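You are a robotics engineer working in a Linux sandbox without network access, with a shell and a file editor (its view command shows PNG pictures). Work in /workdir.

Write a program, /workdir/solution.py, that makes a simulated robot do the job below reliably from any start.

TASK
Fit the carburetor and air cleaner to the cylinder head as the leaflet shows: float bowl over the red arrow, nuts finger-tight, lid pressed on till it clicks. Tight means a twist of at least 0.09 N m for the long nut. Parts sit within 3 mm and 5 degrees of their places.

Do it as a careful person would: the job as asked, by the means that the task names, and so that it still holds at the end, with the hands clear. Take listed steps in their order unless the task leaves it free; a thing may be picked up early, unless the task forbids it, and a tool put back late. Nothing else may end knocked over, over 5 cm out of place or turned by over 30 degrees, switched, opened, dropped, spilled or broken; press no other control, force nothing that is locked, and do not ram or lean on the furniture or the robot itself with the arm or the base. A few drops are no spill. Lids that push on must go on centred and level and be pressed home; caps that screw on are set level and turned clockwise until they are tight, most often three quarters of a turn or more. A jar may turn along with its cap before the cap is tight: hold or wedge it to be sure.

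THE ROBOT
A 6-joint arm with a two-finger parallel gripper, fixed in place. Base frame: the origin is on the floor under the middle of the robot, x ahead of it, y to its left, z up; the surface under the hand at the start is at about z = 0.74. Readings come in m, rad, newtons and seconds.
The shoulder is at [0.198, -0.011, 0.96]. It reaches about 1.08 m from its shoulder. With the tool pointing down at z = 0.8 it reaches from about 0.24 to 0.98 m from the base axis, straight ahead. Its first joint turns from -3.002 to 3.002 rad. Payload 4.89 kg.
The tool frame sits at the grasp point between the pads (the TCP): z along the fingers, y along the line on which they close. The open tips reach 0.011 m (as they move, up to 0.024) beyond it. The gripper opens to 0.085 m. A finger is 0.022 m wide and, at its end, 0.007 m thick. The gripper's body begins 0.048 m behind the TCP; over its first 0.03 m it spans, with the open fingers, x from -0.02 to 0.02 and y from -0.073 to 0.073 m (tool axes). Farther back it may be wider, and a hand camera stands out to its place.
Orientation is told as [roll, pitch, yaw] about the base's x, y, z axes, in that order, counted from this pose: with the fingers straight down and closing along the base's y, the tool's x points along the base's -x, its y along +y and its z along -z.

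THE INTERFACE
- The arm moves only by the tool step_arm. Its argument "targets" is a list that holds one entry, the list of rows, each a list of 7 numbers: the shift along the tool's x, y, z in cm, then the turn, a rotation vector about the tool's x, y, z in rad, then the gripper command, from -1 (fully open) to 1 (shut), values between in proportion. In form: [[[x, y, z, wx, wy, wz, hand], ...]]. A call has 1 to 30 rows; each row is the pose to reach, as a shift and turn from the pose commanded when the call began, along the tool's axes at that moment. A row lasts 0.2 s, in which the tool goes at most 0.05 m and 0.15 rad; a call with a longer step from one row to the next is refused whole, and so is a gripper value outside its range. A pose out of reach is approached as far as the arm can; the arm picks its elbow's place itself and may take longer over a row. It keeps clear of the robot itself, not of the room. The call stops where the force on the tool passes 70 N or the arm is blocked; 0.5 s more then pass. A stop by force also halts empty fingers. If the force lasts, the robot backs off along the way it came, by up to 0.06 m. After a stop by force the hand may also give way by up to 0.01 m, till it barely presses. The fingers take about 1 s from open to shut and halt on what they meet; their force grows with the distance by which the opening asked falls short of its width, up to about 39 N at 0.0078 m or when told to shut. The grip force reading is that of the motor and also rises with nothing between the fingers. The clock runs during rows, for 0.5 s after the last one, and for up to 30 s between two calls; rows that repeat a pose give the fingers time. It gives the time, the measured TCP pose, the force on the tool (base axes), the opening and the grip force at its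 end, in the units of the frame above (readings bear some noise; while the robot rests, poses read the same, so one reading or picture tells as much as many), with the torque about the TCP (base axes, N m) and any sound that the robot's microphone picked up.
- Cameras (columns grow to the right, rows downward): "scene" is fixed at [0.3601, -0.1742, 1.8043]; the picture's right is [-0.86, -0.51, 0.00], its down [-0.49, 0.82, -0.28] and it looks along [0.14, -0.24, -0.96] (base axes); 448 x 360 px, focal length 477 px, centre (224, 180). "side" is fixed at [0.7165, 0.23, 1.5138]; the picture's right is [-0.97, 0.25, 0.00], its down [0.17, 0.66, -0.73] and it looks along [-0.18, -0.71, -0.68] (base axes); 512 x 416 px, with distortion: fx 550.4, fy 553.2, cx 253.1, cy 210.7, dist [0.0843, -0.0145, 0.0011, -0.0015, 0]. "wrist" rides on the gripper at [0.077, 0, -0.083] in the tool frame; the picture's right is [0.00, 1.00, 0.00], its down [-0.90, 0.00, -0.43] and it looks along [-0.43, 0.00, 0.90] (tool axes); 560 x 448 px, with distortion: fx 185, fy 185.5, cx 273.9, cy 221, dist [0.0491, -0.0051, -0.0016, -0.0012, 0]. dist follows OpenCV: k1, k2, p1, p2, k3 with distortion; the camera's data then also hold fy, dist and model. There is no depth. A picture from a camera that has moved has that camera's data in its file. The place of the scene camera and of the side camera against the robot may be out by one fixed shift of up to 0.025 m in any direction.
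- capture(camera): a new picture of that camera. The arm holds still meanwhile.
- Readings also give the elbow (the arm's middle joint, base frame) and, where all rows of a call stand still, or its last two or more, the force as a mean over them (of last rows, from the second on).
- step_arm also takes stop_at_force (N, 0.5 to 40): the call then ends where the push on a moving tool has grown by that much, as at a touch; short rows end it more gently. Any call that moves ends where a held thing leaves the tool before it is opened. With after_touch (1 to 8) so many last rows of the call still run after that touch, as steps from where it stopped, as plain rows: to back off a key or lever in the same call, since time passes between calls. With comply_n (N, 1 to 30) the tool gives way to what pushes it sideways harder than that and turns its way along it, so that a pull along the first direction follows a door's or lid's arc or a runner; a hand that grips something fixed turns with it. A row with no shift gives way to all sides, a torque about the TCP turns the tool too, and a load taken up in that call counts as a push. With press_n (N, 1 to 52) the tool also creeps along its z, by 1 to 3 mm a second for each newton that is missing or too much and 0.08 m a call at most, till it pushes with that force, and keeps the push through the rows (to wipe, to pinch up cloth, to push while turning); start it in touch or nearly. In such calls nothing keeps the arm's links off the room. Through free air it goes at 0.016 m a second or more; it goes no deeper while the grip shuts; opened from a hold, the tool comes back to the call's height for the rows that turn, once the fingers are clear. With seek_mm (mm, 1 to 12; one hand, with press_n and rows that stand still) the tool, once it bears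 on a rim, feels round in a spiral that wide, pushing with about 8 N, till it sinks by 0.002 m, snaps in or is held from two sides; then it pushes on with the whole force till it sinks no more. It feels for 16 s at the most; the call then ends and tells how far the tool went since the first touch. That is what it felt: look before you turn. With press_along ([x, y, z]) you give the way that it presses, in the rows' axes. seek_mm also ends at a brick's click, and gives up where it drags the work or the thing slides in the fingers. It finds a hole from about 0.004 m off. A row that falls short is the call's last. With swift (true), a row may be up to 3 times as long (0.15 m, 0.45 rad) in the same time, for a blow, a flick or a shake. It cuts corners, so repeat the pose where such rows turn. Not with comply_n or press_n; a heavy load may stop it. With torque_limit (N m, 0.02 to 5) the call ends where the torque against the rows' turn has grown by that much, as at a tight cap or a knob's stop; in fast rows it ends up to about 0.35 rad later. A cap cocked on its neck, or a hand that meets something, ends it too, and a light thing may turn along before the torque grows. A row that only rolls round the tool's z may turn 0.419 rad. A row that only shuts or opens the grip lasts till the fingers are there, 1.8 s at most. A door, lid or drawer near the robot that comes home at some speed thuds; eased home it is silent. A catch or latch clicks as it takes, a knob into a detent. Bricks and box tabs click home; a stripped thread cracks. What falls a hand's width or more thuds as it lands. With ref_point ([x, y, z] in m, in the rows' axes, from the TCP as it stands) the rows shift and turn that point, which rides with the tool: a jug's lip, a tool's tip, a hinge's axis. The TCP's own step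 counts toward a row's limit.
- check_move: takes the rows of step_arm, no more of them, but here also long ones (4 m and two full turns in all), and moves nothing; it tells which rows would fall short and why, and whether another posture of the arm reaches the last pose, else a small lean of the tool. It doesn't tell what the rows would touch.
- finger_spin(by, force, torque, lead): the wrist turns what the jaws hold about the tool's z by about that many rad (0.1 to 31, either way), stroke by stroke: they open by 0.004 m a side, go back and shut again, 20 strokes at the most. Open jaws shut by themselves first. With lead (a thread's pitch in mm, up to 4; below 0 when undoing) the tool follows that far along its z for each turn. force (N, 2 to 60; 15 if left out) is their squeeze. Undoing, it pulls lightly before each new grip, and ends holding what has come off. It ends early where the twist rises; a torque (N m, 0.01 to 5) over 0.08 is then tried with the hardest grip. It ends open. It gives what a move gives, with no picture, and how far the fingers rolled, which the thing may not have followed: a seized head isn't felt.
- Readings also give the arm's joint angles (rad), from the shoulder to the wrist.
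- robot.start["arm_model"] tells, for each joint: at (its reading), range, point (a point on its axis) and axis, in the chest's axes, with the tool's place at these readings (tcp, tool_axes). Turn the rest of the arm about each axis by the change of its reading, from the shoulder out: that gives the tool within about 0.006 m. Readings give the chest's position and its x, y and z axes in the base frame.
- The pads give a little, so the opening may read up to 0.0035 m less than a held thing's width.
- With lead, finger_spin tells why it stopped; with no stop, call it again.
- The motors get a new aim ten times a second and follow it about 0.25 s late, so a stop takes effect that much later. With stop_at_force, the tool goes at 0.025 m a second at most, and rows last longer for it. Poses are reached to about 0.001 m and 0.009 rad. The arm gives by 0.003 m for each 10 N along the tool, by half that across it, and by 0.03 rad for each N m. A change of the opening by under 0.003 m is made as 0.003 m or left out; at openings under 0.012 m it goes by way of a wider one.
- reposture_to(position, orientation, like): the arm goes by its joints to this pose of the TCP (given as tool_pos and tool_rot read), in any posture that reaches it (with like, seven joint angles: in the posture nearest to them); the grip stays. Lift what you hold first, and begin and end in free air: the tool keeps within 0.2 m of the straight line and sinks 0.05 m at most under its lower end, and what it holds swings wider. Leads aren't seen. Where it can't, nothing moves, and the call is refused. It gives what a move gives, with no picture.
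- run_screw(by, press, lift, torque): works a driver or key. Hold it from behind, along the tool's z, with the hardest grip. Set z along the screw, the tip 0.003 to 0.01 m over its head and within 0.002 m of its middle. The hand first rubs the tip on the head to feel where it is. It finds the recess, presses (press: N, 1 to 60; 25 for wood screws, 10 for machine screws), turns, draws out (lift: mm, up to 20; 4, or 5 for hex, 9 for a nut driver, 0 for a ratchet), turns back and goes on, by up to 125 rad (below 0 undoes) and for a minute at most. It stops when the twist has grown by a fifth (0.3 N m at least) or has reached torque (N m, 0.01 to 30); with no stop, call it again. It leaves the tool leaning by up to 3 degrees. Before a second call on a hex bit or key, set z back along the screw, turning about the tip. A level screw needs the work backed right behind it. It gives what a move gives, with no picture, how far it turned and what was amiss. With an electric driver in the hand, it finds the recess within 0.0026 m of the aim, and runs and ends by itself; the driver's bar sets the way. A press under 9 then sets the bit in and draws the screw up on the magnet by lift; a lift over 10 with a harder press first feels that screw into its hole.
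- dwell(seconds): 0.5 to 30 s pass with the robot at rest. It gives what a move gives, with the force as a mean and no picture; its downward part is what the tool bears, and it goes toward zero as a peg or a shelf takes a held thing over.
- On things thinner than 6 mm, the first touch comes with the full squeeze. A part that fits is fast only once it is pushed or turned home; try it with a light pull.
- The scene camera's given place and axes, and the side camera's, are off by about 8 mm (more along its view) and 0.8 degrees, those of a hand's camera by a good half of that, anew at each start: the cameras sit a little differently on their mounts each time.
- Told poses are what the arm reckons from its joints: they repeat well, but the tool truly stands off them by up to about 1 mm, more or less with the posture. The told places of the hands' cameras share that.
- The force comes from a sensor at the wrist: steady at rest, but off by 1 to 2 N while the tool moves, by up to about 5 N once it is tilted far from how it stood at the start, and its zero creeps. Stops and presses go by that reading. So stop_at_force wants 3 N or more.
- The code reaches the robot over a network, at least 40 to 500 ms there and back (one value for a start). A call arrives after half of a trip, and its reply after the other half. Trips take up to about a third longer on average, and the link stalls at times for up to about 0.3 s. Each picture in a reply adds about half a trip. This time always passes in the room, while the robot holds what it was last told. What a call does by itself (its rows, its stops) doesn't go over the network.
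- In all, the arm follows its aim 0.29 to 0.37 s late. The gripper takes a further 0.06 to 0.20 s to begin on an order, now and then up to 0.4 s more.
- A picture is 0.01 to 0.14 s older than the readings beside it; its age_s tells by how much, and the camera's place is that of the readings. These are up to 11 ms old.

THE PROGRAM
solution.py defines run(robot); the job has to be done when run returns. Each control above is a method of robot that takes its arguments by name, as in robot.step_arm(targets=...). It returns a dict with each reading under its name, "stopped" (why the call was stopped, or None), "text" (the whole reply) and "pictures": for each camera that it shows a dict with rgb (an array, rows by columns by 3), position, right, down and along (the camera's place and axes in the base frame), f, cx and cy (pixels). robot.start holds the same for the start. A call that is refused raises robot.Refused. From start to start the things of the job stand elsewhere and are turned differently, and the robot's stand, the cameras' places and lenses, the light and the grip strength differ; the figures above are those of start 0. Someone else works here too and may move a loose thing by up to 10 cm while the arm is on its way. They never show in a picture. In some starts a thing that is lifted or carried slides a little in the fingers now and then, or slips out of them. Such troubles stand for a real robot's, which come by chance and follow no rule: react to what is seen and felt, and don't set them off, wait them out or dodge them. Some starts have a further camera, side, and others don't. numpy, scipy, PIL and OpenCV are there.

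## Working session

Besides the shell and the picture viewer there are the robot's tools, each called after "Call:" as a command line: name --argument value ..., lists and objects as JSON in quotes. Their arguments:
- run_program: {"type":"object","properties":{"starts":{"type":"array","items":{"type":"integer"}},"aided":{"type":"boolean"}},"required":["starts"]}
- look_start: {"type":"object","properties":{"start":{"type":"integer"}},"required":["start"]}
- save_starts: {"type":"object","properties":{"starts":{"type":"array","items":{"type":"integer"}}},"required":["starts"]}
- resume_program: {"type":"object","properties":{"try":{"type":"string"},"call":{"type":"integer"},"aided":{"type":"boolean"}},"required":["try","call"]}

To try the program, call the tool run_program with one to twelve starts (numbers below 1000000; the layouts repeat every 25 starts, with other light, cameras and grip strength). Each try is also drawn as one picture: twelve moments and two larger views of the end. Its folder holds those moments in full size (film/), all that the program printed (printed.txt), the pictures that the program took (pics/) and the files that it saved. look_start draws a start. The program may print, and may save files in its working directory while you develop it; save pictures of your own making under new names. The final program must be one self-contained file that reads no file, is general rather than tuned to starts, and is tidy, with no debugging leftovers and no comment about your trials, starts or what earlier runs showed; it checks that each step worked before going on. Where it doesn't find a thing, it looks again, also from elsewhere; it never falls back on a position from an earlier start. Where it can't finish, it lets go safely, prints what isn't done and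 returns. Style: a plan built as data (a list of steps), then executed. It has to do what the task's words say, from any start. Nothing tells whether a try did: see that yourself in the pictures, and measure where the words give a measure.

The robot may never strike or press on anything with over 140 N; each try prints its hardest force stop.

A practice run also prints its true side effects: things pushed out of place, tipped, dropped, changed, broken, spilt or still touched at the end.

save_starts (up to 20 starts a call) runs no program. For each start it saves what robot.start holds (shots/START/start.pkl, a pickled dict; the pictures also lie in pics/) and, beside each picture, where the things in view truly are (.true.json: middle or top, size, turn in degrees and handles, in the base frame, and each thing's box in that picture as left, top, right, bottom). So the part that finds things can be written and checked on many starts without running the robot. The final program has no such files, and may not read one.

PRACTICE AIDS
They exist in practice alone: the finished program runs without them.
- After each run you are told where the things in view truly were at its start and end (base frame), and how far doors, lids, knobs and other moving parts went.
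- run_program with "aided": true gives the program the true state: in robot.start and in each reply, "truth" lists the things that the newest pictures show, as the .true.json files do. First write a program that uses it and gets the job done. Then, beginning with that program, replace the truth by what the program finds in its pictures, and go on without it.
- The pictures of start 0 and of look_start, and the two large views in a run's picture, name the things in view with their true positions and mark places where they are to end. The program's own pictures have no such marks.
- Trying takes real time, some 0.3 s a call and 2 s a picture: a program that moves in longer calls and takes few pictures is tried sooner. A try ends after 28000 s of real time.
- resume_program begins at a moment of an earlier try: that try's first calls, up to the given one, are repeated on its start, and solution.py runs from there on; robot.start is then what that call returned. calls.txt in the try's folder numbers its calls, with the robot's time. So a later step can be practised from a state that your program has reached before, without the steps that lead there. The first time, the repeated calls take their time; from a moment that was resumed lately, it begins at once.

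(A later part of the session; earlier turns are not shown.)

```bash
cd /workdir; cat src/a_head.py src/b_view.py src/c_model.py
```

```text
"""Fits the carburetor and air cleaner to the cylinder head, in the order of the leaflet.

The hand camera is calibrated on the grain of the bench.  Edge models of the parts are then
found in its pictures.  PLAN lists the steps; each one looks at its part just before taking it,
measures it in the fingers, fits it, and checks the result.

Lengths are in metres, except in the part models, which are drawn in millimetres.  The frame of
a part has its origin in the middle of its underside, x along the two studs and the red arrow
toward -y.
"""
from dataclasses import dataclass, replace
from itertools import product

import cv2
import numpy as np
from scipy.optimize import least_squares
from scipy.spatial.transform import Rotation

MM = 0.001
BENCH_Z = 0.74
UP = np.array([0.0, 0.0, 1.0])
DOWN_AXES = np.diag([-1.0, 1.0, -1.0])      # the tool's axes at orientation [0, 0, 0]
CAMERA_IN_TOOL = np.array([0.077, 0.0, -0.083])


class Trouble(Exception):
    """A step did not work."""


# ---------------------------------------------------------------- geometry

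def turn(vector):
    return Rotation.from_rotvec(vector).as_matrix()


def turn_z(angle):
    return turn(UP * angle)


def turn_of(matrix):
    return Rotation.from_matrix(matrix).as_rotvec()


def heading(angle):
    return np.array([np.cos(angle), np.sin(angle), 0.0])


def bearing(vector):
    return float(np.arctan2(vector[1], vector[0]))


def wrap(angle, period=2 * np.pi):
    return (angle + period / 2) % period - period / 2


def unit(vectors):
    return vectors / np.maximum(np.linalg.norm(vectors, axis=-1, keepdims=True), 1e-12)


def at_height(point, z):
    return np.array([point[0], point[1], z])


def tool_axes(yaw, lean=0.0):
    """Fingers down, then leaned so that they point along the heading `yaw`, away from the camera."""
    return turn_z(yaw) @ turn([0.0, -lean, 0.0]) @ DOWN_AXES


@dataclass
class Pose:
    p: np.ndarray
    R: np.ndarray

    @staticmethod
    def flat(point, yaw):
        return Pose(np.array(point, float), turn_z(yaw))

    def __call__(self, points):
        return np.asarray(points) @ self.R.T + self.p

    def __matmul__(self, other):
        return Pose(self(other.p), self.R @ other.R)

    def inverse(self):
        return Pose(-self.R.T @ self.p, self.R.T)

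    def shifted(self, by):
        return Pose(self.p + by, self.R)

    def gap_to(self, other):
        """The distance and the angle between two poses."""
        return np.linalg.norm(other.p - self.p), np.linalg.norm(turn_of(self.R.T @ other.R))

    def near(self, other, distance, angle):
        return bool(np.all(np.array(self.gap_to(other)) < (distance, angle)))

    @property
    def yaw(self):
        return bearing(self.R[:, 0])

    @property
    def tilt(self):
        return float(np.arccos(np.clip(self.R[2, 2], -1, 1)))


HALF_TURN = Pose.flat((0, 0, 0), np.pi)


def lean_of(tool):
    return float(np.arccos(np.clip(-tool.R[2, 2], -1, 1)))


def tip_reach(opening):
    """How far the fingertips stand out beyond the TCP."""
    return float(np.interp(opening, [0.015, 0.03, 0.045, 0.06, 0.072, 0.085],
                           [0.0243, 0.0237, 0.0221, 0.0191, 0.0159, 0.0113]))


# ---------------------------------------------------------------- pictures

def hand_blocks(opening):
    """Corners of convex blocks that cover what the hand camera sees of the hand (tool frame)."""
    tip, gap = tip_reach(opening) / MM, opening / 2 / MM
    sections = [[(11, gap, gap + 7.5, tip), (11, gap, gap + 14, tip - 38)],
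                [(18, gap + 1, gap + 12, tip - 42), (19.5, 6, 22, -62)],
                [(14, gap + 6, gap + 24, tip - 44), (12, 45, 72, -75)],
                [(18, 0, 30, -50), (38, 0, 42, -85)]]
    for side in (-1, 1):
        for block in sections:
            yield MM * np.array([(x, side * y, z) for half, inner, outer, z in block
                                 for x in (-half, half) for y in (inner, outer)])


def told_place(picture):
    left, _, right = np.linalg.svd(np.column_stack([picture[key] for key in ("right", "down", "along")]))
    return Pose(np.array(picture["position"], float), left @ right)


class View:
    """A picture with its camera.  `fix` is the camera's true offset from its told place."""

    def __init__(self, picture, fix=np.zeros(6), tool=None, opening=0.085):
        self.rgb = np.asarray(picture["rgb"])
        self.log = np.log(self.rgb.astype(np.float32) + 12)
        self.soft = cv2.GaussianBlur(np.sqrt(self.rgb.astype(np.float32) + 12) / 8, (0, 0), 0.6)
        self.told = told_place(picture)
        self.focal = np.array([picture["f"], picture.get("fy", picture["f"])])
        self.centre = np.array([picture["cx"], picture["cy"]]) - 0.5
        self.lens = np.array(picture.get("dist", np.zeros(5)), float)
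        self.tool, self.opening = tool, opening
        self.correct(fix)

    def correct(self, fix):
        self.camera = self.told @ Pose(fix[:3], turn(fix[3:6]))
        self.free = np.zeros(self.rgb.shape[:2], np.uint8)
        self.free[3:-3, 3:-3] = 1
        if self.tool is not None:
            for block in hand_blocks(self.opening):
                share = np.linspace(0, 1, 8)[:, None, None, None]
                edges = (block[:, None] * share + block[None] * (1 - share)).reshape(-1, 3)
                hull = cv2.convexHull(np.round(self.project(self.tool(edges))).astype(np.int32))
                cv2.fillConvexPoly(self.free, hull, 0)
            self.free = cv2.erode(self.free, np.ones((5, 5)))

    def bend(self, x, y):
        k1, k2, p1, p2, k3 = self.lens
        r2 = np.minimum(x * x + y * y, 5)
        gain = 1 + r2 * (k1 + r2 * (k2 + r2 * k3))
        return np.stack([x * gain + 2 * p1 * x * y + p2 * (r2 + 2 * x * x),
                         y * gain + p1 * (r2 + 2 * y * y) + 2 * p2 * x * y], -1)

    def project(self, points):
        local = (np.asarray(points) - self.camera.p) @ self.camera.R
        depth = np.maximum(local[..., 2], 1e-3)
        x, y = np.clip(local[..., 0] / depth, -9, 9), np.clip(local[..., 1] / depth, -9, 9)
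        return self.bend(x, y) * self.focal + self.centre

    def rays(self, pixels):
        target = (np.asarray(pixels, float) - self.centre) / self.focal
        guess = target.copy()
        for _ in range(12):
            guess += target - self.bend(guess[..., 0], guess[..., 1])
        return np.concatenate([guess, np.ones_like(guess[..., :1])], -1)

    @staticmethod
    def sample(image, pixels):
        grid = pixels.astype(np.float32).reshape(len(pixels), -1, 2)
        values = cv2.remap(image, grid[..., 0], grid[..., 1], cv2.INTER_LINEAR)
        return values.reshape(pixels.shape[:-1] + image.shape[2:])

    def sees(self, pixels):
        return self.sample(self.free, pixels) > 0


class Sheet:
    """A level grid of points, on which pictures are laid out as if seen from straight above."""

    def __init__(self, middle, half_x, half_y, step, yaw=0.0):
        self.frame, self.step = Pose.flat(at_height(middle, 0), yaw), step
        self.half = np.array([round(half_x / step), round(half_y / step)])
        self.cells = np.stack(np.meshgrid(*[np.arange(2 * n + 1) for n in self.half]), -1)

    def point(self, cells, z):
        flat = (np.asarray(cells) - self.half) * self.step
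        return self.frame(np.concatenate([flat, np.full_like(flat[..., :1], z)], -1))

    def lay(self, view, z):
        """The picture's log colours on the plane at height z, and how sharply each cell is seen."""
        points = self.point(self.cells, z)
        pixels = view.project(points)
        seen = cv2.erode(view.sees(pixels).astype(np.uint8), np.ones((5, 5)))
        drop = max(view.camera.p[2] - z, 0.0)
        sharpness = view.focal[0] * MM * drop / np.sum((points - view.camera.p) ** 2, -1)
        return view.sample(view.log, pixels), (seen * sharpness).astype(np.float32)


def grain_matches(views, sheet, z, levels):
    """Points of the bench's grain followed from each picture into each other one."""
    laid = []
    for view in views:
        colours, sharpness = sheet.lay(view, z)
        grey = colours.mean(-1)
        grain = cv2.GaussianBlur(grey, (0, 0), 1.0) - cv2.GaussianBlur(grey, (0, 0), 6.0)
        usable = cv2.erode((sharpness > 0.25).astype(np.uint8), np.ones((25, 25)))
        laid.append((np.clip(128 + 600 * grain, 0, 255).astype(np.uint8), usable))
    for i, (first, mask_i) in enumerate(laid):
        for j, (second, mask_j) in enumerate(laid[:i]):
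            start = cv2.goodFeaturesToTrack(first, 120, 0.002, 20, mask=mask_i & mask_j, blockSize=9)
            if start is None:
                continue
            track = dict(winSize=(25, 25), maxLevel=levels)
            end, there, misfit = cv2.calcOpticalFlowPyrLK(first, second, start, None, **track)
            back, home, _ = cv2.calcOpticalFlowPyrLK(second, first, end, None, **track)
            good = ((there & home > 0) & (misfit < 14) & (np.linalg.norm(back - start, axis=2) < 0.5)).ravel()
            if good.sum() > 3:
                rays = [views[k].camera.inverse()(sheet.point(cells[good, 0], z))
                        for k, cells in ((i, start), (j, end))]
                yield views[i], rays[0], views[j], rays[1]
                yield views[j], rays[1], views[i], rays[0]


def calibrate(views, middle):
    """The hand camera's offset and the bench's height that make all pictures of the bench agree."""
    sheet = Sheet(middle, 0.24, 0.24, 0.001)
    state = np.r_[np.zeros(6), BENCH_Z]
    for levels, scales in ((3, (3.0, 1.0, 0.3)), (0, (0.3,)), (0, (0.2,))):
        matches = list(grain_matches(views, sheet, state[6], levels))
        if sum(len(match[1]) for match in matches) < 200:
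            raise Trouble("the hand camera could not be calibrated")

        def misfit(x):
            offset = Pose(x[:3], turn(x[3:6]))
            errors = [x[:3] / 0.02, x[3:6] / 0.05, [(x[6] - BENCH_Z) / 0.01]]
            for one, rays, other, seen in matches:
                camera = one.told @ offset
                rays = rays @ camera.R.T
                local = (other.told @ offset).inverse()(camera.p + rays * (x[6] - camera.p[2]) / rays[:, 2:])
                errors.append(((local / local[:, 2:] - seen / seen[:, 2:])[:, :2] * other.focal).ravel())
            return np.concatenate(errors)

        for scale in scales:
            state = least_squares(misfit, state, loss="cauchy", f_scale=scale, x_scale=MM).x
        for view in views:
            view.correct(state[:6])
    return state[:6], state[6]


# ---------------------------------------------------------------- edge models

class Edges:
    """Points on the edges of a thing, each with its direction and the normal of its wall.

    drop: where the wall faces the camera, the outline lies this much lower.
    face: the edge shows only while this direction faces the camera.
    girth: the point lies on the axis of a rod, whose outline is this far to the side.
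    """

    def __init__(self, rows):
        self.rows = rows
        self.point, self.along, self.normal, self.face = (rows[:, i:i + 3] for i in (0, 3, 6, 9))
        self.drop, self.girth = rows[:, 12], rows[:, 13]

    @staticmethod
    def of(point, along, normal=0.0, face=0.0, drop=0.0, girth=0.0):
        rows = np.zeros((len(point), 14))
        rows[:, :3], rows[:, 3:6], rows[:, 6:9], rows[:, 9:12] = point * MM, along, normal, face
        rows[:, 12], rows[:, 13] = drop * MM, girth * MM
        return Edges(rows)

    def __add__(self, other):
        return Edges(np.vstack([self.rows, other.rows]))

    def narrowed(self, share):
        return Edges(self.rows * np.r_[1, share, np.ones(12)])

    def where(self, keep):
        return Edges(self.rows[keep(*(self.point / MM).T)])

    def seen_from(self, eye):
        """Points, directions and outward normals of the edges that show from `eye`."""
        toward = unit(eye - self.point)
        beside = unit(np.cross(self.along, toward)) * np.sign(self.girth)[:, None]
        facing = np.sum(self.normal * toward, 1) > 0
        points = self.point + beside * np.abs(self.girth)[:, None] - UP * (facing * self.drop)[:, None]
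        shows = (np.sum(self.face * toward, 1) > 0.12) | ~self.face.any(1)
        return points[shows], self.along[shows], (self.normal + beside)[shows]


def outline(discs, z, drop=0.0, hole=False, foot=False, spacing=1.5):
    """The level outline round some discs (x, y, radius), of a hole, or of the foot of a wall."""
    angles = np.linspace(0, 2 * np.pi, 361)
    rays = np.column_stack([np.cos(angles), np.sin(angles)])
    discs = np.array(discs, float)
    outermost = discs[np.argmax(rays @ discs[:, :2].T + discs[:, 2], 1)]
    ring = outermost[:, :2] + rays * outermost[:, 2:]
    ring[-1] = ring[0]
    run = np.r_[0, np.cumsum(np.linalg.norm(np.diff(ring, axis=0), axis=1))]
    marks = np.linspace(0, run[-1], 4 * max(3, round(run[-1] / spacing / 4)), endpoint=False)
    x, y, angle = (np.interp(marks, run, values) for values in (*ring.T, angles))
    normal = np.column_stack([np.cos(angle), np.sin(angle), 0 * x]) * (-1 if hole else 1)
    return Edges.of(np.column_stack([x, y, 0 * x + z]), np.cross(UP, normal), normal, normal * foot, drop)


def line(start, end, normal=0.0, face=0.0, girth=0.0, spacing=1.5):
    start, end = np.array(start, float), np.array(end, float)
    count = max(2, round(np.linalg.norm(end - start) / spacing))
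    return Edges.of(np.linspace(start, end, count), unit(end - start), normal, face, girth=girth)


def rod(start, end, radius, spacing=1.5):
    return line(start, end, girth=radius, spacing=spacing) + line(start, end, girth=-radius, spacing=spacing)


def corners(length, width, radius, y=0.0):
    return [(i * (length / 2 - radius), y + j * (width / 2 - radius), radius) for i in (-1, 1) for j in (-1, 1)]


@dataclass
class Block:
    """A box that the hand must keep out of."""
    pose: Pose
    half: np.ndarray

    def at(self, pose):
        return Block(pose @ self.pose, self.half)

    def distance(self, points):
        beyond = np.abs((points - self.pose.p) @ self.pose.R) - self.half
        return np.linalg.norm(np.maximum(beyond, 0), axis=-1) + np.minimum(beyond.max(-1), 0)

    def points(self):
        return self.pose(self.half * np.array(list(product((-1, 0, 1), repeat=3))))


def block(length, width, height, x=0.0, y=0.0, z=0.0, lean=0.0):
    foot = Pose(MM * np.array([x, y, z]), turn([-lean, 0, 0]))
    return Block(foot @ Pose.flat(UP * height * MM / 2, 0), MM * np.array([length, width, height]) / 2)


@dataclass
class Pinch:
    """A way to hold a part: the line on which the fingers close, and where the pads touch it."""
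    across: float               # degrees from the part's x
    width: float
    touch: tuple
    floor: float                # the fingers reach down to this height
    cost: float = 0.0           # how much less sure it is than the best one
    fits: bool = True           # else it only serves to bring the part to a better place


@dataclass(eq=False)
class Model:
    name: str
    top: Edges                  # edges at about one height, for finding the thing
    more: list                  # further edges, for fitting it
    colours: list               # (colour, points that show it)
    bulk: list                  # blocks that hold it
    pinches: list = ()
    symmetric: bool = True      # the same after half a turn
    rest: float = 0.0           # height of its underside over the bench at the start
    squeeze: float = 0.004      # how far under its width the fingers are told to go
    squash: float = 1.0         # the share of its width that it keeps between them

    def __post_init__(self):
        self.edges = sum(self.more, self.top)
        self.points = np.vstack([piece.points() for piece in self.bulk])


# Colours as (brightness, red over green, blue over green), in logs against the bench's own colour:
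# the middle of the range and its half width.
COLOURS = {
    "blue": ((0.2, -0.56, 0.5), (0.9, 0.3, 0.3)),
    "red": ((0.05, 0.58, -0.02), (0.8, 0.3, 0.2)),
    "brass": ((0.3, -0.04, -0.38), (1.0, 0.15, 0.22)),
    "brown": ((-0.1, 0.2, -0.06), (0.8, 0.22, 0.2)),
    "metal": ((0.4, -0.17, 0.12), (0.9, 0.11, 0.14)),
    "grey": ((0.05, -0.18, 0.17), (0.65, 0.1, 0.1)),
    "black": ((-0.55, -0.15, 0.15), (0.65, 0.1, 0.11)),
    "orange": ((0.1, 0.47, -0.54), (0.7, 0.25, 0.3)),
    "yellow": ((0.3, -0.05, -0.65), (0.7, 0.14, 0.3)),
    "beige": ((0.4, -0.08, -0.08), (0.6, 0.1, 0.13)),
    "paper": ((0.8, -0.13, 0.05), (0.5, 0.1, 0.15)),
}

STUD_X = 21.5
STUD_TIP_Z = 152.0
PORT_Z = 64.0
ON_DIAMOND = [(x * i, y * j) for x, y in ((14, 3), (10, 9), (0, 13.5)) for i in (-1, 1) for j in (-1, 1)]
ON_OBLONG = [(x, y) for x in (-45, -33, 33, 45) for y in (-14, 0, 14)] + [(0, 16), (0, -16)]
NUT_LYING = Pose(MM * np.array([9, 0, 7.2]), turn([0, -np.radians(93), 0]) @ turn_z(np.pi / 2))


def spots(colour, z, *places):
    return colour, MM * np.array([(x, y, z) for x, y in places])


def diamond(margin=0.0):
    return [(0, 0, 16.9 + margin), (STUD_X, 0, 7.9 + margin), (-STUD_X, 0, 7.9 + margin)]


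def holes(z):
    return (outline([(0, 0, 10)], z, hole=True) + outline([(STUD_X, 0, 3.6)], z, hole=True, spacing=1.0)
            + outline([(-STUD_X, 0, 3.6)], z, hole=True, spacing=1.0))


def side_pinches(width, z, floor):
    return [Pinch(90, width, (x, 0, z), floor, 0.01 * abs(x)) for x in (0, -20, 20, -38, 38)]


def flat_part(name, colour, thickness, margin):
    length = 58.8 + 2 * margin
    return Model(name, outline(diamond(margin), thickness, thickness) + holes(thickness), [],
                 [spots(colour, thickness, *ON_DIAMOND)], [block(length, 33.8 + 2 * margin, thickness)],
                 [Pinch(0, length, (0, 0, thickness / 2), thickness - 7),
                  Pinch(90, 33.8 + 2 * margin, (0, 0, thickness - 0.2), 0.3, 1.0)], rest=0.014)


def oblong_part(name, colour, length, width, radius, height, floor, **rest):
    shape = corners(length, width, radius)
    return Model(name, outline(shape, height, spacing=2.5), [outline(shape, 0, foot=True, spacing=2.5)],
                 [spots(colour, height, *ON_OBLONG)], [block(length, width, height)],
                 side_pinches(width, (floor + height) / 2 + 2, floor), **rest)


def nut_edges():
    """Drawn standing on its flange, then laid on its side with the flange toward +x."""
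    edges = outline([(0, 0, 7.2)], 0, foot=True, spacing=1.0) + outline([(0, 0, 7.2)], 1.4, foot=True, spacing=1.0)
    for radius, z, side in ((7.2, 0, -UP), (2.9, 0, -UP), (2.9, 18, UP)):
        ring = outline([(0, 0, radius)], z, spacing=1.2)
        ring.face[:] = side
        edges += ring
    for angle in np.arange(6) * np.pi / 3:
        one, other, flat = 6.8 * heading(angle), 6.8 * heading(angle + np.pi / 3), heading(angle + np.pi / 6)
        edges += line(one + 3 * UP, one + 17 * UP, face=flat) + line(other + 3 * UP, other + 17 * UP, face=flat)
        edges += line(one + 17.8 * UP, other + 17.8 * UP, face=flat) + line(one + 17.8 * UP, other + 17.8 * UP, face=UP)
    edges.rows[:, :12] = (edges.rows[:, :12].reshape(-1, 4, 3) @ NUT_LYING.R.T).reshape(-1, 12)
    edges.point += NUT_LYING.p
    return edges


PORT_GASKET = flat_part("port gasket", "blue", 1.5, 1.3)
CARB_GASKET = flat_part("carburetor gasket", "red", 1.5, 1.3)
SPACER = flat_part("spacer plate", "brass", 4.0, 0.0)
INSULATOR = Model(
    "insulator block", outline(diamond(), 14) + holes(14),
    [outline(diamond(), 0, foot=True).where(lambda x, y, z: y < 5),
     outline(corners(60, 28, 5.5, y=27), 3, 3).where(lambda x, y, z: y > 22)],
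    [spots("brown", 14, *ON_DIAMOND), spots("brown", 3, (-20, 32), (0, 33), (20, 32))],
    [block(58.8, 33.8, 14), block(60, 28, 3, y=27)],
    [Pinch(0, 58.8, (0, 0, 11), 3.5)] + [Pinch(across, 33.8, (0, 0, 11), 4.5, 0.3) for across in (66, 90, 114)],
    symmetric=False)
CARBURETOR = Model(
    "carburetor", outline(diamond(), 52) + holes(52), [rod((0, -25, 26), (0, -39, 26), 21.2)],
    [spots("metal", 52, *ON_DIAMOND), spots("brass", 44, (-6, -34), (0, -31), (6, -34), (0, -37))],
    [block(58.8, 44, 52, y=5), block(46, 32, 48, y=-33)],
    [Pinch(0, 58.8, (0, 0, 48), 36), Pinch(0, 42.4, (0, -35, 26), 17, fits=False)], symmetric=False)
BASE = Model(
    "air cleaner base", outline(corners(124, 60, 14), 4, 4, spacing=2.5) + holes(4),
    [outline(corners(116.5, 52.3, 11.2), 12, spacing=2.5), outline(corners(111.5, 47.3, 8.8), 12, hole=True, spacing=2.5)],
    [spots("grey", 4, *ON_OBLONG)],
    [block(124, 60, 4)] + [piece for i in (-1, 1) for piece in (block(116, 3, 12, y=25 * i), block(3, 52, 12, x=57 * i))],
    side_pinches(60, 3.5, 0.8))
FILTER = oblong_part("pleated filter", "orange", 109.5, 45.4, 9.5, 28, 12)
FOAM = oblong_part("foam pad", "yellow", 108, 44, 9.5, 9, 1.6, squeeze=0.008, squash=0.83)
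LID = oblong_part("air cleaner lid", "black", 124.3, 60, 14.5, 43, 20)
NUT = Model(
    "long nut", nut_edges().where(lambda x, y, z: z > 10), [nut_edges().where(lambda x, y, z: z <= 10)],
    [spots("metal", 12.7, *product((-6, -2, 2, 5), (-1.5, 1.5)))], [block(18, 14, 14)],
    [Pinch(90, 13.8, (-4, 0, 6.5), 1.3), Pinch(0, 18.2, (0, 0, 6.5), 1.3, fits=False)]
    + [Pinch(across, 15, (0, 0, 6.5), 1.3, 0.3, fits=False) for across in (75, 105)], symmetric=False, squeeze=0.008)
HEAD = Model(
    "cylinder head",
    outline(corners(155.5, 143.4, 0.5, y=-4.4), 18, spacing=4)
    + outline([(0, -73.3, 0.1), (-18.7, -46.3, 0.1), (18.7, -46.3, 0.1)], 18),
    [outline([(x, y, 4)], 18.5) for x in (-67.2, 67.2) for y in (-64.8, 57)]
    + [outline([(0, 0, 9.8)], PORT_Z, hole=True)]
    + [rod((x, 0, PORT_Z + 6), (x, 0, STUD_TIP_Z - 3), 2.8) + outline([(x, 0, 2.6)], STUD_TIP_Z, spacing=0.7)
       for x in (-STUD_X, STUD_X)],
    [spots("red", 18, (0, -60), (-6, -53), (6, -53)),
     spots("beige", 18, (-40, -62), (40, -62), (-55, -45), (55, -45), (-55, 60), (55, 60))],
    [block(156, 144, 18, y=-4), block(68, 82, PORT_Z, y=6), block(24, 52, 58, x=-44, y=7)]
    + [block(44, 18, 56, x=54, y=12)] + [block(6, 6, STUD_TIP_Z, x=x) for x in (-STUD_X, STUD_X)], symmetric=False)
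LEAFLET = Model(
    "leaflet", line((-210, 0, 0), (210, 0, 0), normal=(0, -1, 0), spacing=4), [],
    [("paper", MM * np.array([(x, y, 2 * y) for x in (-195, -120, 0, 30, 195) for y in (5, 20)]))],
    [block(424, 20, 300, y=8, lean=0.47), block(424, 70, 265, y=160)], symmetric=False)
STAND = block(36, 66, 12.8, z=-14)
```

```bash
cd /workdir; cat src/d_find.py src/e_arm.py
```

```text
# ---------------------------------------------------------------- finding and fitting

# How far a guess may be off, along and about its own x, y and z.
LYING = np.array([0.01, 0.01, 0.0005, 0.002, 0.002, 0.2])
STACKED = np.array([0.002, 0.002, 0.001, 0.03, 0.03, 0.05])
SLIDING = np.array([0.001, 0.0001, 0.001, 0.001, 0.05, 0.001])


def tint(log_colours):
    red, green, blue = np.moveaxis(log_colours, -1, 0)
    return np.stack([(red + green + blue) / 3, red - green, blue - green], -1)


def bench_colour(views, middle, z):
    sheet = Sheet(middle, 0.2, 0.3, 0.004, bearing(middle))
    laid = [sheet.lay(view, z) for view in views]
    return np.median(np.concatenate([tint(colours[sharp > 0]) for colours, sharp in laid]), 0)


def colours_at(points, views, bench):
    """The median tint of each point that is in view."""
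    seen = np.full((len(views), len(points), 3), np.nan)
    for row, view in zip(seen, views):
        pixels = view.project(points)
        row[view.sees(pixels)] = (tint(view.sample(view.log, pixels)) - bench)[view.sees(pixels)]
    return np.nanmedian(seen[:, np.isfinite(seen[..., 0]).any(0)], 0) if np.isfinite(seen).any() else seen[0, :0]


def colour_match(model, pose, views, bench):
    """From 0 to 1: how well the pictures show the model's colours at this pose."""
    marks = []
    for name, points in model.colours:
        seen = colours_at(pose(points), views, bench)
        middle, spread = COLOURS[name]
        if len(seen):
            marks.append(np.mean(1 / (1 + np.sum(((seen - middle) / spread) ** 4, 1))))
    return float(np.prod(marks) ** (1 / len(marks))) if marks else 0.0


def edge_field(views, sheet, z):
    """Edge directions (as doubled angles) on the plane at height z, averaged over the pictures."""
    total, weight = 0.0, 0.0
    for view in views:
        colours, sharpness = sheet.lay(view, z)
        colours = cv2.GaussianBlur(tint(colours) * np.float32([1, 1.5, 1.5]), (0, 0), 0.7)
        slope = cv2.Sobel(colours, -1, 1, 0, scale=1 / 8) + 1j * cv2.Sobel(colours, -1, 0, 1, scale=1 / 8)
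        total = total + sharpness ** 2 * np.sum(slope ** 2, -1) / (np.sum(np.abs(slope) ** 2, -1) + 0.04 ** 2)
        weight = weight + sharpness ** 2
    return total / (weight + 0.02)


def peaks(score, count, apart):
    """The cells (column, row) of the highest local maxima."""
    rows, columns = np.nonzero((score >= cv2.dilate(score, np.ones((apart, apart)))) & (score > 0))
    order = np.argsort(-score[rows, columns])[:count]
    return np.column_stack([columns[order], rows[order]])


def search(model, views, sheet, z, bench, count=25):
    """Poses on the sheet, with the underside at height z, that look like the model: (score, pose)."""
    edges = edge_field(views, sheet, z + np.median(model.top.point[:, 2]))
    planes = [cv2.GaussianBlur(part.astype(np.float32), (0, 0), 0.7) for part in (edges.real, edges.imag)]
    span = np.linalg.norm(model.top.point[:, :2], axis=1).max() / sheet.step
    half = int(span) + 2
    mirrored = np.allclose(model.top.point[:, :2].mean(0), 0, atol=MM)
    sweep = np.pi if mirrored else 2 * np.pi
    angles = np.linspace(0, sweep, int(sweep * span / 1.8) + 1, endpoint=False)
    best, best_angle = np.zeros((2,) + edges.shape, np.float32)
    for angle in angles:
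        cells = np.round(model.top.point @ turn_z(angle).T / sheet.step).astype(int) + half
        doubled = 2 * (np.arctan2(model.top.along[:, 1], model.top.along[:, 0]) + angle) + np.pi
        score = 0
        for plane, weights in zip(planes, (np.cos(doubled), np.sin(doubled))):
            kernel = np.zeros((2 * half + 1, 2 * half + 1), np.float32)
            np.add.at(kernel, (cells[:, 1], cells[:, 0]), weights / len(weights))
            score = score + cv2.filter2D(plane, -1, kernel, borderType=cv2.BORDER_CONSTANT)
        best_angle[score > best] = angle
        best = np.maximum(best, score)
    found = []
    for column, row in peaks(best, count, 9):
        for flip in (0.0, np.pi) if mirrored and not model.symmetric else (0.0,):
            pose = Pose.flat(sheet.point([column, row], z), sheet.frame.yaw + best_angle[row, column] + flip)
            found.append((float(best[row, column]) * (0.1 + 0.9 * colour_match(model, pose, views, bench)), pose))
    return sorted(found, key=lambda entry: -entry[0])


def nearest_edges(edges, pose, view, reach):
    """For each edge point in view: where the picture shows an edge within `reach` pixels, and how clearly."""
    points, along, outward = edges.seen_from(pose.inverse()(view.camera.p))
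    pixels = view.project(pose(points))
    across = unit(view.project(pose(points + along * 1e-4)) - pixels)[:, ::-1] * [1, -1]
    across *= np.where(np.sum(across * (view.project(pose(points + outward * 1e-4)) - pixels), 1) < 0, -1, 1)[:, None]
    offsets = np.arange(-reach - 1, reach + 1.01, 0.5)
    path = pixels[:, None] + across[:, None] * offsets[:, None]
    sideways = across[:, None, ::-1] * [0.7, -0.7]
    profile = sum(view.sample(view.soft, path + k * sideways) for k in (-1, 0, 1)) / 3
    slope = np.linalg.norm(profile[:, 2:] - profile[:, :-2], axis=2)
    before, here, after = slope[:, :-2], slope[:, 1:-1], slope[:, 2:]
    merit = here / (here + 0.1) * ((here >= before) & (here > after)) / (1 + (offsets[2:-2] / reach) ** 2)
    pick = np.arange(len(points)), merit.argmax(1)
    bow = np.minimum(before[pick] - 2 * here[pick] + after[pick], -1e-6)
    shift = offsets[2:-2][pick[1]] + np.clip(0.25 * (before[pick] - after[pick]) / bow, -0.25, 0.25)
    clarity = (merit[pick] > 0) * here[pick] ** 2 / (here[pick] ** 2 + 0.04 ** 2)
    shown = view.sees(pixels)
    return points[shown], (pixels + across * shift[:, None])[shown], across[shown], clarity[shown]


def fit(edges, guess, views, slack, reaches=(4, 3, 2, 1.5, 1.5)):
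    """Lays the edges on the pictures.  Gives the pose, and the share of the edges that the pictures show there."""
    def posed(x):
        return guess @ Pose(x[:3], turn(x[3:6]))

    slack = np.r_[slack, 0.3]           # the last unknown is how much blur widens the thing, in pixels
    state, share = np.zeros(7), 0.0
    for reach in reaches:
        found = [(view, *nearest_edges(edges, posed(state), view, reach)) for view in views]
        clarity = np.concatenate([entry[4] for entry in found])
        if len(clarity) < 20:
            return guess, 0.0

        def gaps(x):
            pose = posed(x)
            return np.concatenate([np.sum((view.project(pose(points)) - pixels) * across, 1) + x[6]
                                   for view, points, pixels, across, _ in found])

        for _ in range(3):
            gap = gaps(state)
            nudges = np.diag([1e-5] * 7)
            slopes = np.column_stack([gaps(state + nudge) - gap for nudge in nudges]) / 1e-5 * slack
            weight = clarity / (1 + (gap / (0.3 * reach)) ** 2) ** 2
            state += slack * np.linalg.solve(slopes.T @ (slopes * weight[:, None]) + np.eye(7),
                                             -slopes.T @ (gap * weight) - state / slack)
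        share = float(np.mean(clarity * (np.abs(gaps(state)) < 0.8)))
    return posed(state), share


def likeness(model, guess, views, bench, slack):
    """The fitted pose, and from 0 to 1 how much the pictures look like the model there."""
    pose, share = fit(model.edges, guess, views, slack)
    return pose, share * np.sqrt(colour_match(model, pose, views, bench))


def traced(edges, pose, view, frame):
    """The edges just where this picture shows them, told in `frame`."""
    points, pixels, across, clarity = nearest_edges(edges, pose, view, 2)
    depth = view.camera.inverse()(pose(points))[:, 2:]
    here, along, outward = ((frame.inverse() @ view.camera)(view.rays(pixels + step) * depth)[clarity > 0.3]
                            for step in (0, across[:, ::-1] * [1, -1], across))
    return Edges.of(here / MM, unit(along - here), unit(outward - here))


def best_fit(edges, guess, offsets, views, slack):
    """The best of the fits that begin at these offsets from the guess."""
    return max((fit(edges, guess @ offset, views, slack) for offset in offsets), key=lambda entry: entry[1])


def bright_specks(views, sheet, z):
    """Small bright grey spots, such as a nut makes from afar, the clearest first."""
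    laid = [sheet.lay(view, z) for view in views]
    weight = sum(sharpness ** 2 for _, sharpness in laid)
    shine = sum(tint(colours) @ np.float32([0.5, -1.2, 1.0]) * sharpness ** 2 for colours, sharpness in laid)
    shine = cv2.GaussianBlur(shine / (weight + 1e-6), (0, 0), 1.6)
    ring = cv2.circle(np.zeros((25, 25), np.uint8), (12, 12), 9, 1, 2)
    return sheet.point(peaks((shine - cv2.dilate(shine, ring)) * (weight > 0.01), 12, 9), z)


# ---------------------------------------------------------------- the arm

SHOULDER = np.array([0.06, 0.0, 0.96])
FULL_OPENING = 0.085


def posture(tool):
    """The arm at a tool pose: its first joint's angle, its last joint's, and its two wrist centres."""
    wrist = tool.p - 0.242 * tool.R[:, 2]
    swing = bearing(wrist - SHOULDER) - np.arcsin(0.134 / max(np.hypot(*(wrist - SHOULDER)[:2]), 0.135))
    beside = heading(swing + np.pi / 2)
    ahead = unit(np.cross(tool.R[:, 2], beside))
    roll = np.arctan2(np.cross(-ahead, tool.R[:, 0]) @ tool.R[:, 2], -ahead @ tool.R[:, 0])
    return swing, roll, wrist, wrist - 0.1 * ahead - 0.134 * beside


def reachable(tool):
    _, roll, wrist, forearm_end = posture(tool)
    return (np.hypot(*(wrist - SHOULDER)[:2]) > 0.21 and 0.24 < np.linalg.norm(forearm_end - SHOULDER) < 0.811
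            and abs(roll) < 2.98)


def strain(tool):
    """A cost for postures near the limits of the arm."""
    _, roll, _, forearm_end = posture(tool)
    return 0.02 * abs(roll) + 2 * max(0, abs(np.linalg.norm(forearm_end - SHOULDER) - 0.6) - 0.18)


def lean_and_twist(tool):
    """Splits the tool's orientation into a turn about the vertical and a lean that follows it."""
    lean = unit(np.cross(-UP, tool.R[:, 2])) * lean_of(tool)
    return lean, bearing((turn(-lean) @ tool.R @ DOWN_AXES)[:, 0])


def way(start, goal, pace):
    """Poses along the straight line, turning the way round that the last joint allows."""
    (lean_a, twist_a), (lean_b, twist_b) = lean_and_twist(start), lean_and_twist(goal)
    (swing_a, roll_a, *_), (swing_b, roll_b, *_) = posture(start), posture(goal)
    twist = (swing_b - swing_a) - (roll_b - roll_a)
    twist += wrap(twist_b - twist_a - twist)
    angle = abs(twist) + np.linalg.norm(lean_b - lean_a)
    count = int(max(np.linalg.norm(goal.p - start.p) / pace, angle / 0.14) + 0.999) or 1
    return [Pose(start.p + share * (goal.p - start.p),
                 turn(lean_a + share * (lean_b - lean_a)) @ turn_z(twist_a + share * twist) @ DOWN_AXES)
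            for share in np.arange(1, count + 1) / count]


class Hand:
    """The robot's controls, in terms of poses in the base frame."""

    def __init__(self, robot):
        self.robot = robot
        self.fix = np.zeros(6)
        self.asked = FULL_OPENING
        self.carrying = False
        self.note(robot.start)
        self.mount = self.pose.inverse() @ told_place(robot.start["pictures"]["wrist"])

    def note(self, reply):
        self.reply = reply
        axes = Rotation.from_euler("xyz", reply["tool_rot"]).as_matrix() @ DOWN_AXES
        self.pose = Pose(np.array(reply["tool_pos"], float), axes)
        self.opening = reply["grip_width"]
        self.gripping = reply["finger_force"] > 3

    def follow(self, poses, **options):
        steps = [self.pose.inverse() @ pose for pose in poses]
        rows = [[*map(float, 100 * step.p), *map(float, turn_of(step.R)), float(1 - 2 * self.asked / FULL_OPENING)]
                for step in steps]
        self.note(self.robot.step_arm(targets=[rows], **options))

    def move(self, goal, pace=0.045, touch=None):
        """Goes straight to the goal, by `pace` in each row.  Tells whether a touch stopped it."""
        options = {"stop_at_force": touch} if touch else {}
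        for _ in range(len(way(self.pose, goal, pace)) // 20 + 3):
            poses = way(self.pose, goal, pace)[:20]
            self.follow(poses + poses[-1:] * (3 if pace > 0.003 else 0), **options)
            why = self.reply["stopped"] or ""
            if "left the tool" in why:
                if self.carrying:
                    raise Trouble("it slipped in the fingers")
            elif why and touch:
                return True
            elif why:
                raise Trouble("the arm met something")
            elif self.pose.near(goal, 0.003, 0.03):
                return False
        raise Trouble("the arm fell short of a pose")

    def creep(self, goal, touch=4):
        """Comes down on the goal in short steps, each of which makes up for the last one's error."""
        for rise in np.arange(self.pose.p[2] - goal.p[2] - 0.002, 0.001, -0.002).tolist() + [0.0]:
            if self.move(goal.shifted(UP * rise), 0.0011, touch):
                return True
        return False

    def rise(self, by):
        self.move(self.pose.shifted(UP * by), 0.012)

    def grip(self, opening):
        self.asked = float(np.clip(opening, 0, FULL_OPENING))
        self.follow([self.pose] * 3)

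    def look(self):
        picture = self.robot.capture(camera="wrist")["pictures"]["wrist"]
        self.pose = told_place(picture) @ self.mount.inverse()
        return View(picture, self.fix, self.pose, self.opening)
```

```bash
cd /workdir; cat src/f_plan.py dev/dbg.py dev/build.sh dev/edit.py
```

```text
# ---------------------------------------------------------------- room to move

def finger_balls(opening):
    """Balls (x, y, z, radius) that fill the fingers, in the tool frame."""
    gap, tip = opening / 2 / MM, tip_reach(opening) / MM
    return MM * np.array([(x, side * (gap + radius), tip - back, radius) for side in (-1, 1)
                          for back, radius in ((3.5, 3.7), (11, 4.2), (20, 5), (31, 7))
                          for x in (radius - 11, 0, 11 - radius)])


def body_balls(opening):
    gap, tip = opening / 2 / MM, tip_reach(opening) / MM
    knuckles = [(x, side * y, z, radius) for side in (-1, 1) for x in (-7, 7)
                for y, z, radius in ((gap + 11, tip - 46, 12), (gap / 2 + 30, -42, 13), (58, -62, 14), (20, -62, 14))]
    trunk = [(0, 0, z, 40) for z in (-92, -130, -170, -205)]
    return MM * np.array(knuckles + trunk + [(82, 0, -94, 21), (55, 0, -110, 20), (-46, 0, -66, 18), (-46, 0, -88, 18)])


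def clearance(tool, opening, blocks, floor, held=None):
    """The least distance of arm, hand and held points from the blocks; of all but the fingers from the floor."""
    _, _, wrist, forearm_end = posture(tool)
    fingers, body = finger_balls(opening), body_balls(opening)
    carried = np.zeros((0, 3)) if held is None else tool(held)
    links = np.linspace(wrist, forearm_end, 4)
    centres = np.vstack([tool(body[:, :3]), links, tool(fingers[:, :3]), carried])
    radii = np.concatenate([body[:, 3], [0.058] * 4, fingers[:, 3], np.zeros(len(carried))])
    over_floor = (centres[:, 2] - radii - floor)[:len(body) + 4].min()
    return min([over_floor] + [(piece.distance(centres) - radii).min() for piece in blocks])


def route(start, goal, room):
    """Waypoints up, across and down, as low and as far out as reach and `room(pose)` allow."""
    def raised(pose, z, pull):
        return Pose(at_height(pose.p, max(z, pose.p[2])) - heading(bearing(pose.p - SHOULDER)) * pull, pose.R)

    best, best_room = None, -np.inf
    for z, pull_a, pull_b in product((0.0, 0.86, 0.92, 0.97, 1.02, 1.08), (0, 0.04, 0.1, 0.2), (0, 0.04, 0.1, 0.2)):
        stops = [start, raised(start, z, pull_a), raised(goal, z, pull_b), goal]
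        if not (reachable(stops[1]) and reachable(stops[2])) or (z == 0 and not start.near(goal, 0.05, 0.5)):
            continue
        poses = [pose for a, b in zip(stops, stops[1:]) for pose in way(a, b, 0.02)]
        if all(reachable(pose) for pose in poses if not pose.near(start, 0.01, 0.1)):
            least = min(room(pose) - min(0.025, 0.2 * pose.gap_to(start)[0], 0.2 * pose.gap_to(goal)[0]) for pose in poses)
            if least > best_room:
                best, best_room = stops[1:], least
            if least > 0:
                break
    if best_room < -0.008:
        raise Trouble("there is no clear way for the arm")
    return best


@dataclass
class Grasp:
    tool: Pose                  # in the part's frame
    width: float
    fits: bool
    cost: float
    opening: float = FULL_OPENING


def grasps(model, floor):
    """All ways to hold a part that keep the fingers above `floor`, the plainest first.

    The hand may lean about the line on which it closes; to gain reach, that line may slope as well.
    """
    found = []
    for pinch, side, lean, slope in product(model.pinches, (-1, 1), np.radians(np.arange(-60, 61, 7.5)),
                                            np.radians([0, -10, 10, -18, 18, -25, 25])):
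        yaw = np.radians(pinch.across) + side * np.pi / 2
        axes = turn(heading(yaw) * slope) @ tool_axes(yaw, lean)
        width = MM * pinch.width / np.cos(slope)
        touch = MM * np.array(pinch.touch) - UP * width / 2 * abs(np.sin(slope))
        cover = min(MM * pinch.touch[2] - max(MM * pinch.floor, floor), 0.006 if slope else 1)
        sine, cosine = abs(np.sin(lean)), np.cos(lean)
        inward = min(0.011, cover / (2 * sine + 1e-9))
        on_pad = [np.sign(lean) * (0.011 - inward), 0, tip_reach(width) - (cover - inward * sine) / cosine]
        if slope and touch[2] - cover - (width / 2 + 0.012) * abs(np.sin(slope)) < floor:
            continue
        cost = pinch.cost + lean ** 2 + 0.1 * (lean > 0) + 3 * abs(slope) + 0.5 * bool(slope)
        found += [Grasp(Pose(touch - axes @ on_pad, axes), width, pinch.fits and not slope, cost + extra, width + gap)
                  for gap, extra in ((0.014, 0), (0.008, 0.05), (0.005, 0.3))]
    return sorted(found, key=lambda grasp: grasp.cost)


def viewpoints(point, distance, swing, slant):
    """Tool poses from which the hand camera has the point in clear view, the nearest to the wish first."""
    sight = np.array([-np.sin(0.25), 0, np.cos(0.25)])
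    leans = sorted((0, 0.2, 0.4, 0.6), key=lambda lean: abs(lean - slant))
    for farther, lean, share in product((0, 0.05, 0.1, 0.18), leans, (1, 0.5, 0)):
        axes = tool_axes(bearing(point - SHOULDER) + share * swing, lean)
        yield Pose(point - axes @ (CAMERA_IN_TOOL + (distance + farther) * sight), axes)




# ---- dev logging
import pickle,time as _t
np.set_printoptions(precision=3,suppress=True,linewidth=200,legacy='1.25')
_L=open('dbg.txt','w'); _S={'n':0,'job':None,'pics':[],'truth':[],'holds':{}}
def dbg(*a): print(f"[{_S['job'].hand.reply['time_s']:.0f}s p{_S['n']}]",*a,file=_L,flush=True)
def mm(p): return '('+' '.join(f'{x*1000:.1f}' for x in p)+')'
def pp(p): return 'None' if p is None else mm(p.p)+' rv('+' '.join(f'{x:.3f}' for x in turn_of(p.R))+')'
def _wrap(cls,name,after):
    f=getattr(cls,name) if cls else globals()[name]
    def g(*a,**k):
        try: r=f(*a,**k)
        except Trouble as e:
            if not getattr(e,'told',0): dbg('!! TROUBLE',name,e); e.told=1
            raise
        after(r,*a,**k); return r
    setattr(cls,name,g) if cls else globals().__setitem__(name,g)
class _Rob:
    def __init__(s,r): s.r=r
    def __getattr__(s,k): return getattr(s.r,k)
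    def capture(s,**k):
        r=s.r.capture(**k); _S['truth']=r.get('truth') or []; return r
def _init(r,j,robot): _S['job']=j; j.hand.robot=_Rob(robot)
_wrap(Job,'__init__',_init)
def _true(name,near):
    c=[t for t in _S['truth'] if t['name']==name]
    return min(c,key=lambda t:np.linalg.norm(np.array(t['centre'])-near)) if c else None
def _tr(name,near):
    t=_true(name,near); return '' if not t else f"TRUE {mm(np.array(t['centre']))} yaw {t['yaw']:.0f} tilt {t['tilt']}"
def _look(v,h):
    _S['n']+=1; j=_S['job']
    _S['pics'].append((h.pose.p,h.pose.R,h.opening,_S['truth']))
    pickle.dump(dict(pics=_S['pics'],fix=h.fix,z=j.z,bench=j.bench,head=j.head and (j.head.p,j.head.R),holds=_S['holds']),open('dbg.pkl','wb'))
_wrap(Hand,'look',_look)
def _note(r,h,reply):
    if _S['job'] and (reply.get('stopped') or 'heard' in reply['text'] or 'rolled' in reply['text']):
        hd=_S['job'].hold; j=_S['job']
        at=mm((j.head.inverse()@h.pose@hd.pose@(NUT_LYING if hd.step.model is NUT else Pose.flat((0,0,0),0))).p) if hd else mm(h.pose.p)
        dbg('    reply:',(reply.get('stopped') or '').replace('the force on the tool changed by as much','touch')[:44],reply.get('heard',''),reply.get('fingers rolled',''),at,reply['contact_force'],h.opening)
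_wrap(Hand,'note',_note)
_wrap(Hand,'grip',lambda r,h,o:h.gripping and dbg('   grip',round(o,4),'->',h.opening,h.reply['finger_force'],h.reply['contact_force']))
def _keep(name):
    def f(r,*a,**k): _S[name]=r
    _wrap(None,name,f)
_keep('likeness'); _keep('best_fit')
_fit=fit
def fit(*a,**k):
    r=_fit(*a,**k); _S.setdefault('fits',[]).append(r[1]); return r
_wrap(Job,'still_there',lambda r,j,s,*a:dbg('   there' if r else '   NOT THERE',pp(_S['likeness'][0]),f"{_S['likeness'][1]:.2f}",'' if r else _tr(s.model.name,j.places[s].p)))
_wrap(Job,'survey',lambda r,j:dbg('SURVEY',j.hand.fix*1000,f'{j.z:.4f}',pp(j.head),f"{_S['likeness'][1]:.2f}",len(j.fixed),'missing',[s.model.name for s in PLAN if s not in j.places]))
def _ch(r,j,s,p,must_fit=False):
    if not must_fit: dbg('  choose',r and (r.fits,round(r.cost,2),round(r.width,4),'lean',round(lean_of(p@r.tool),2)))
_wrap(Job,'choose',_ch)
_wrap(Job,'free_place',lambda r,j,s,h:dbg('  free place',pp(r)))
_mh=Job.measure_hold
def _measure(j):
    _S['fits']=[]
    try: return _mh(j)
    finally:
        h=j.hold; t=_true(h.step.model.name,j.hand.pose.p); d=h.pads.shifted(-UP*(tip_reach(h.grasp.width)-.004))
        _S['holds'][_S['n']]=(h.step.model.name,h.pose.p,h.pose.R)
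        dbg('   hold',mm(d.p[[0,2]]),f"{turn_of(d.R)[1]:.3f} share {_S['fits'][0]:.2f} {max(_S['fits']):.2f} n={len(h.outline.point)}",
            '' if not t else f"TRUE {mm((j.hand.pose@h.pose).inverse()(np.array(t['centre'])))} tilt {t['tilt']}")
Job.measure_hold=_measure
def _rel(j,s): return pp(j.head.inverse()@j.places[s]@(NUT_LYING if s.model is NUT else Pose.flat((0,0,0),0)))
_wrap(Job,'seated',lambda r,j,s,*a:dbg('  SEATED' if r else '  NOT SEATED',s.model.name,_rel(j,s),f"{_S['best_fit'][1]:.2f}",_tr(s.model.name,j.places[s].p)))
_lg=Job.let_go
def _let(j):
    s=j.hold.step; _lg(j); dbg('  let go',_rel(j,s))
Job.let_go=_let
for _n in ('take','set_on','set_down','find','travel','tighten','press','carry_out','recover'): _wrap(Job,_n,lambda *a,**k:None)
_mv=Hand.move
def _move(h,goal,*a,**k):
    try: return _mv(h,goal,*a,**k)
    except Trouble as e:
        if 'short' in str(e):
            dbg('   short: at',pp(h.pose),'goal',pp(goal),'gap',h.pose.gap_to(goal),'q',h.reply['joint angles'],'post',posture(goal)[:2],np.linalg.norm(posture(goal)[3]-SHOULDER))
            st=h.pose.inverse()@goal
            dbg('   ',h.robot.check_move(targets=[[[*map(float,100*st.p),*map(float,turn_of(st.R)),-1.0]]])['text'][:400])
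        raise
Hand.move=_move
_sp=Job.spot
def _spot(j,m,v,*a,**k):
    t=_t.process_time(); r=_sp(j,m,v,*a,**k); l=r and likeness(m,r,v,j.bench,LYING)[1]
    if j.area is not None or not l or l<0.45: dbg('spot',m.name,len(v),pp(r),l and round(l,2),_tr(m.name,j.hand.pose.p))
    return r
Job.spot=_spot
_run=run
def run(robot):
    import traceback
    try: _run(robot)
    except Exception as e: dbg('CRASH',traceback.format_exc()); print('CRASH',repr(e))
#!/bin/bash
cd /workdir; if [ "$1" = final ]; then cat src/[a-z]_*.py > solution.py; else cat src/[a-z]_*.py dev/dbg.py "$@" > solution.py; fi; python3 -m py_compile solution.py && wc -l solution.py
def edit(p,*pairs):
    p='/workdir/'+p; s=open(p).read()
    for a,b in pairs:
        if isinstance(a,tuple):
            i=s.index(a[0]); j=s.index(a[1],i); s=s[:i]+b+s[j:]
        else:
            assert a in s,a
            s=s.replace(a,b)
    open(p,'w').write(s)
```

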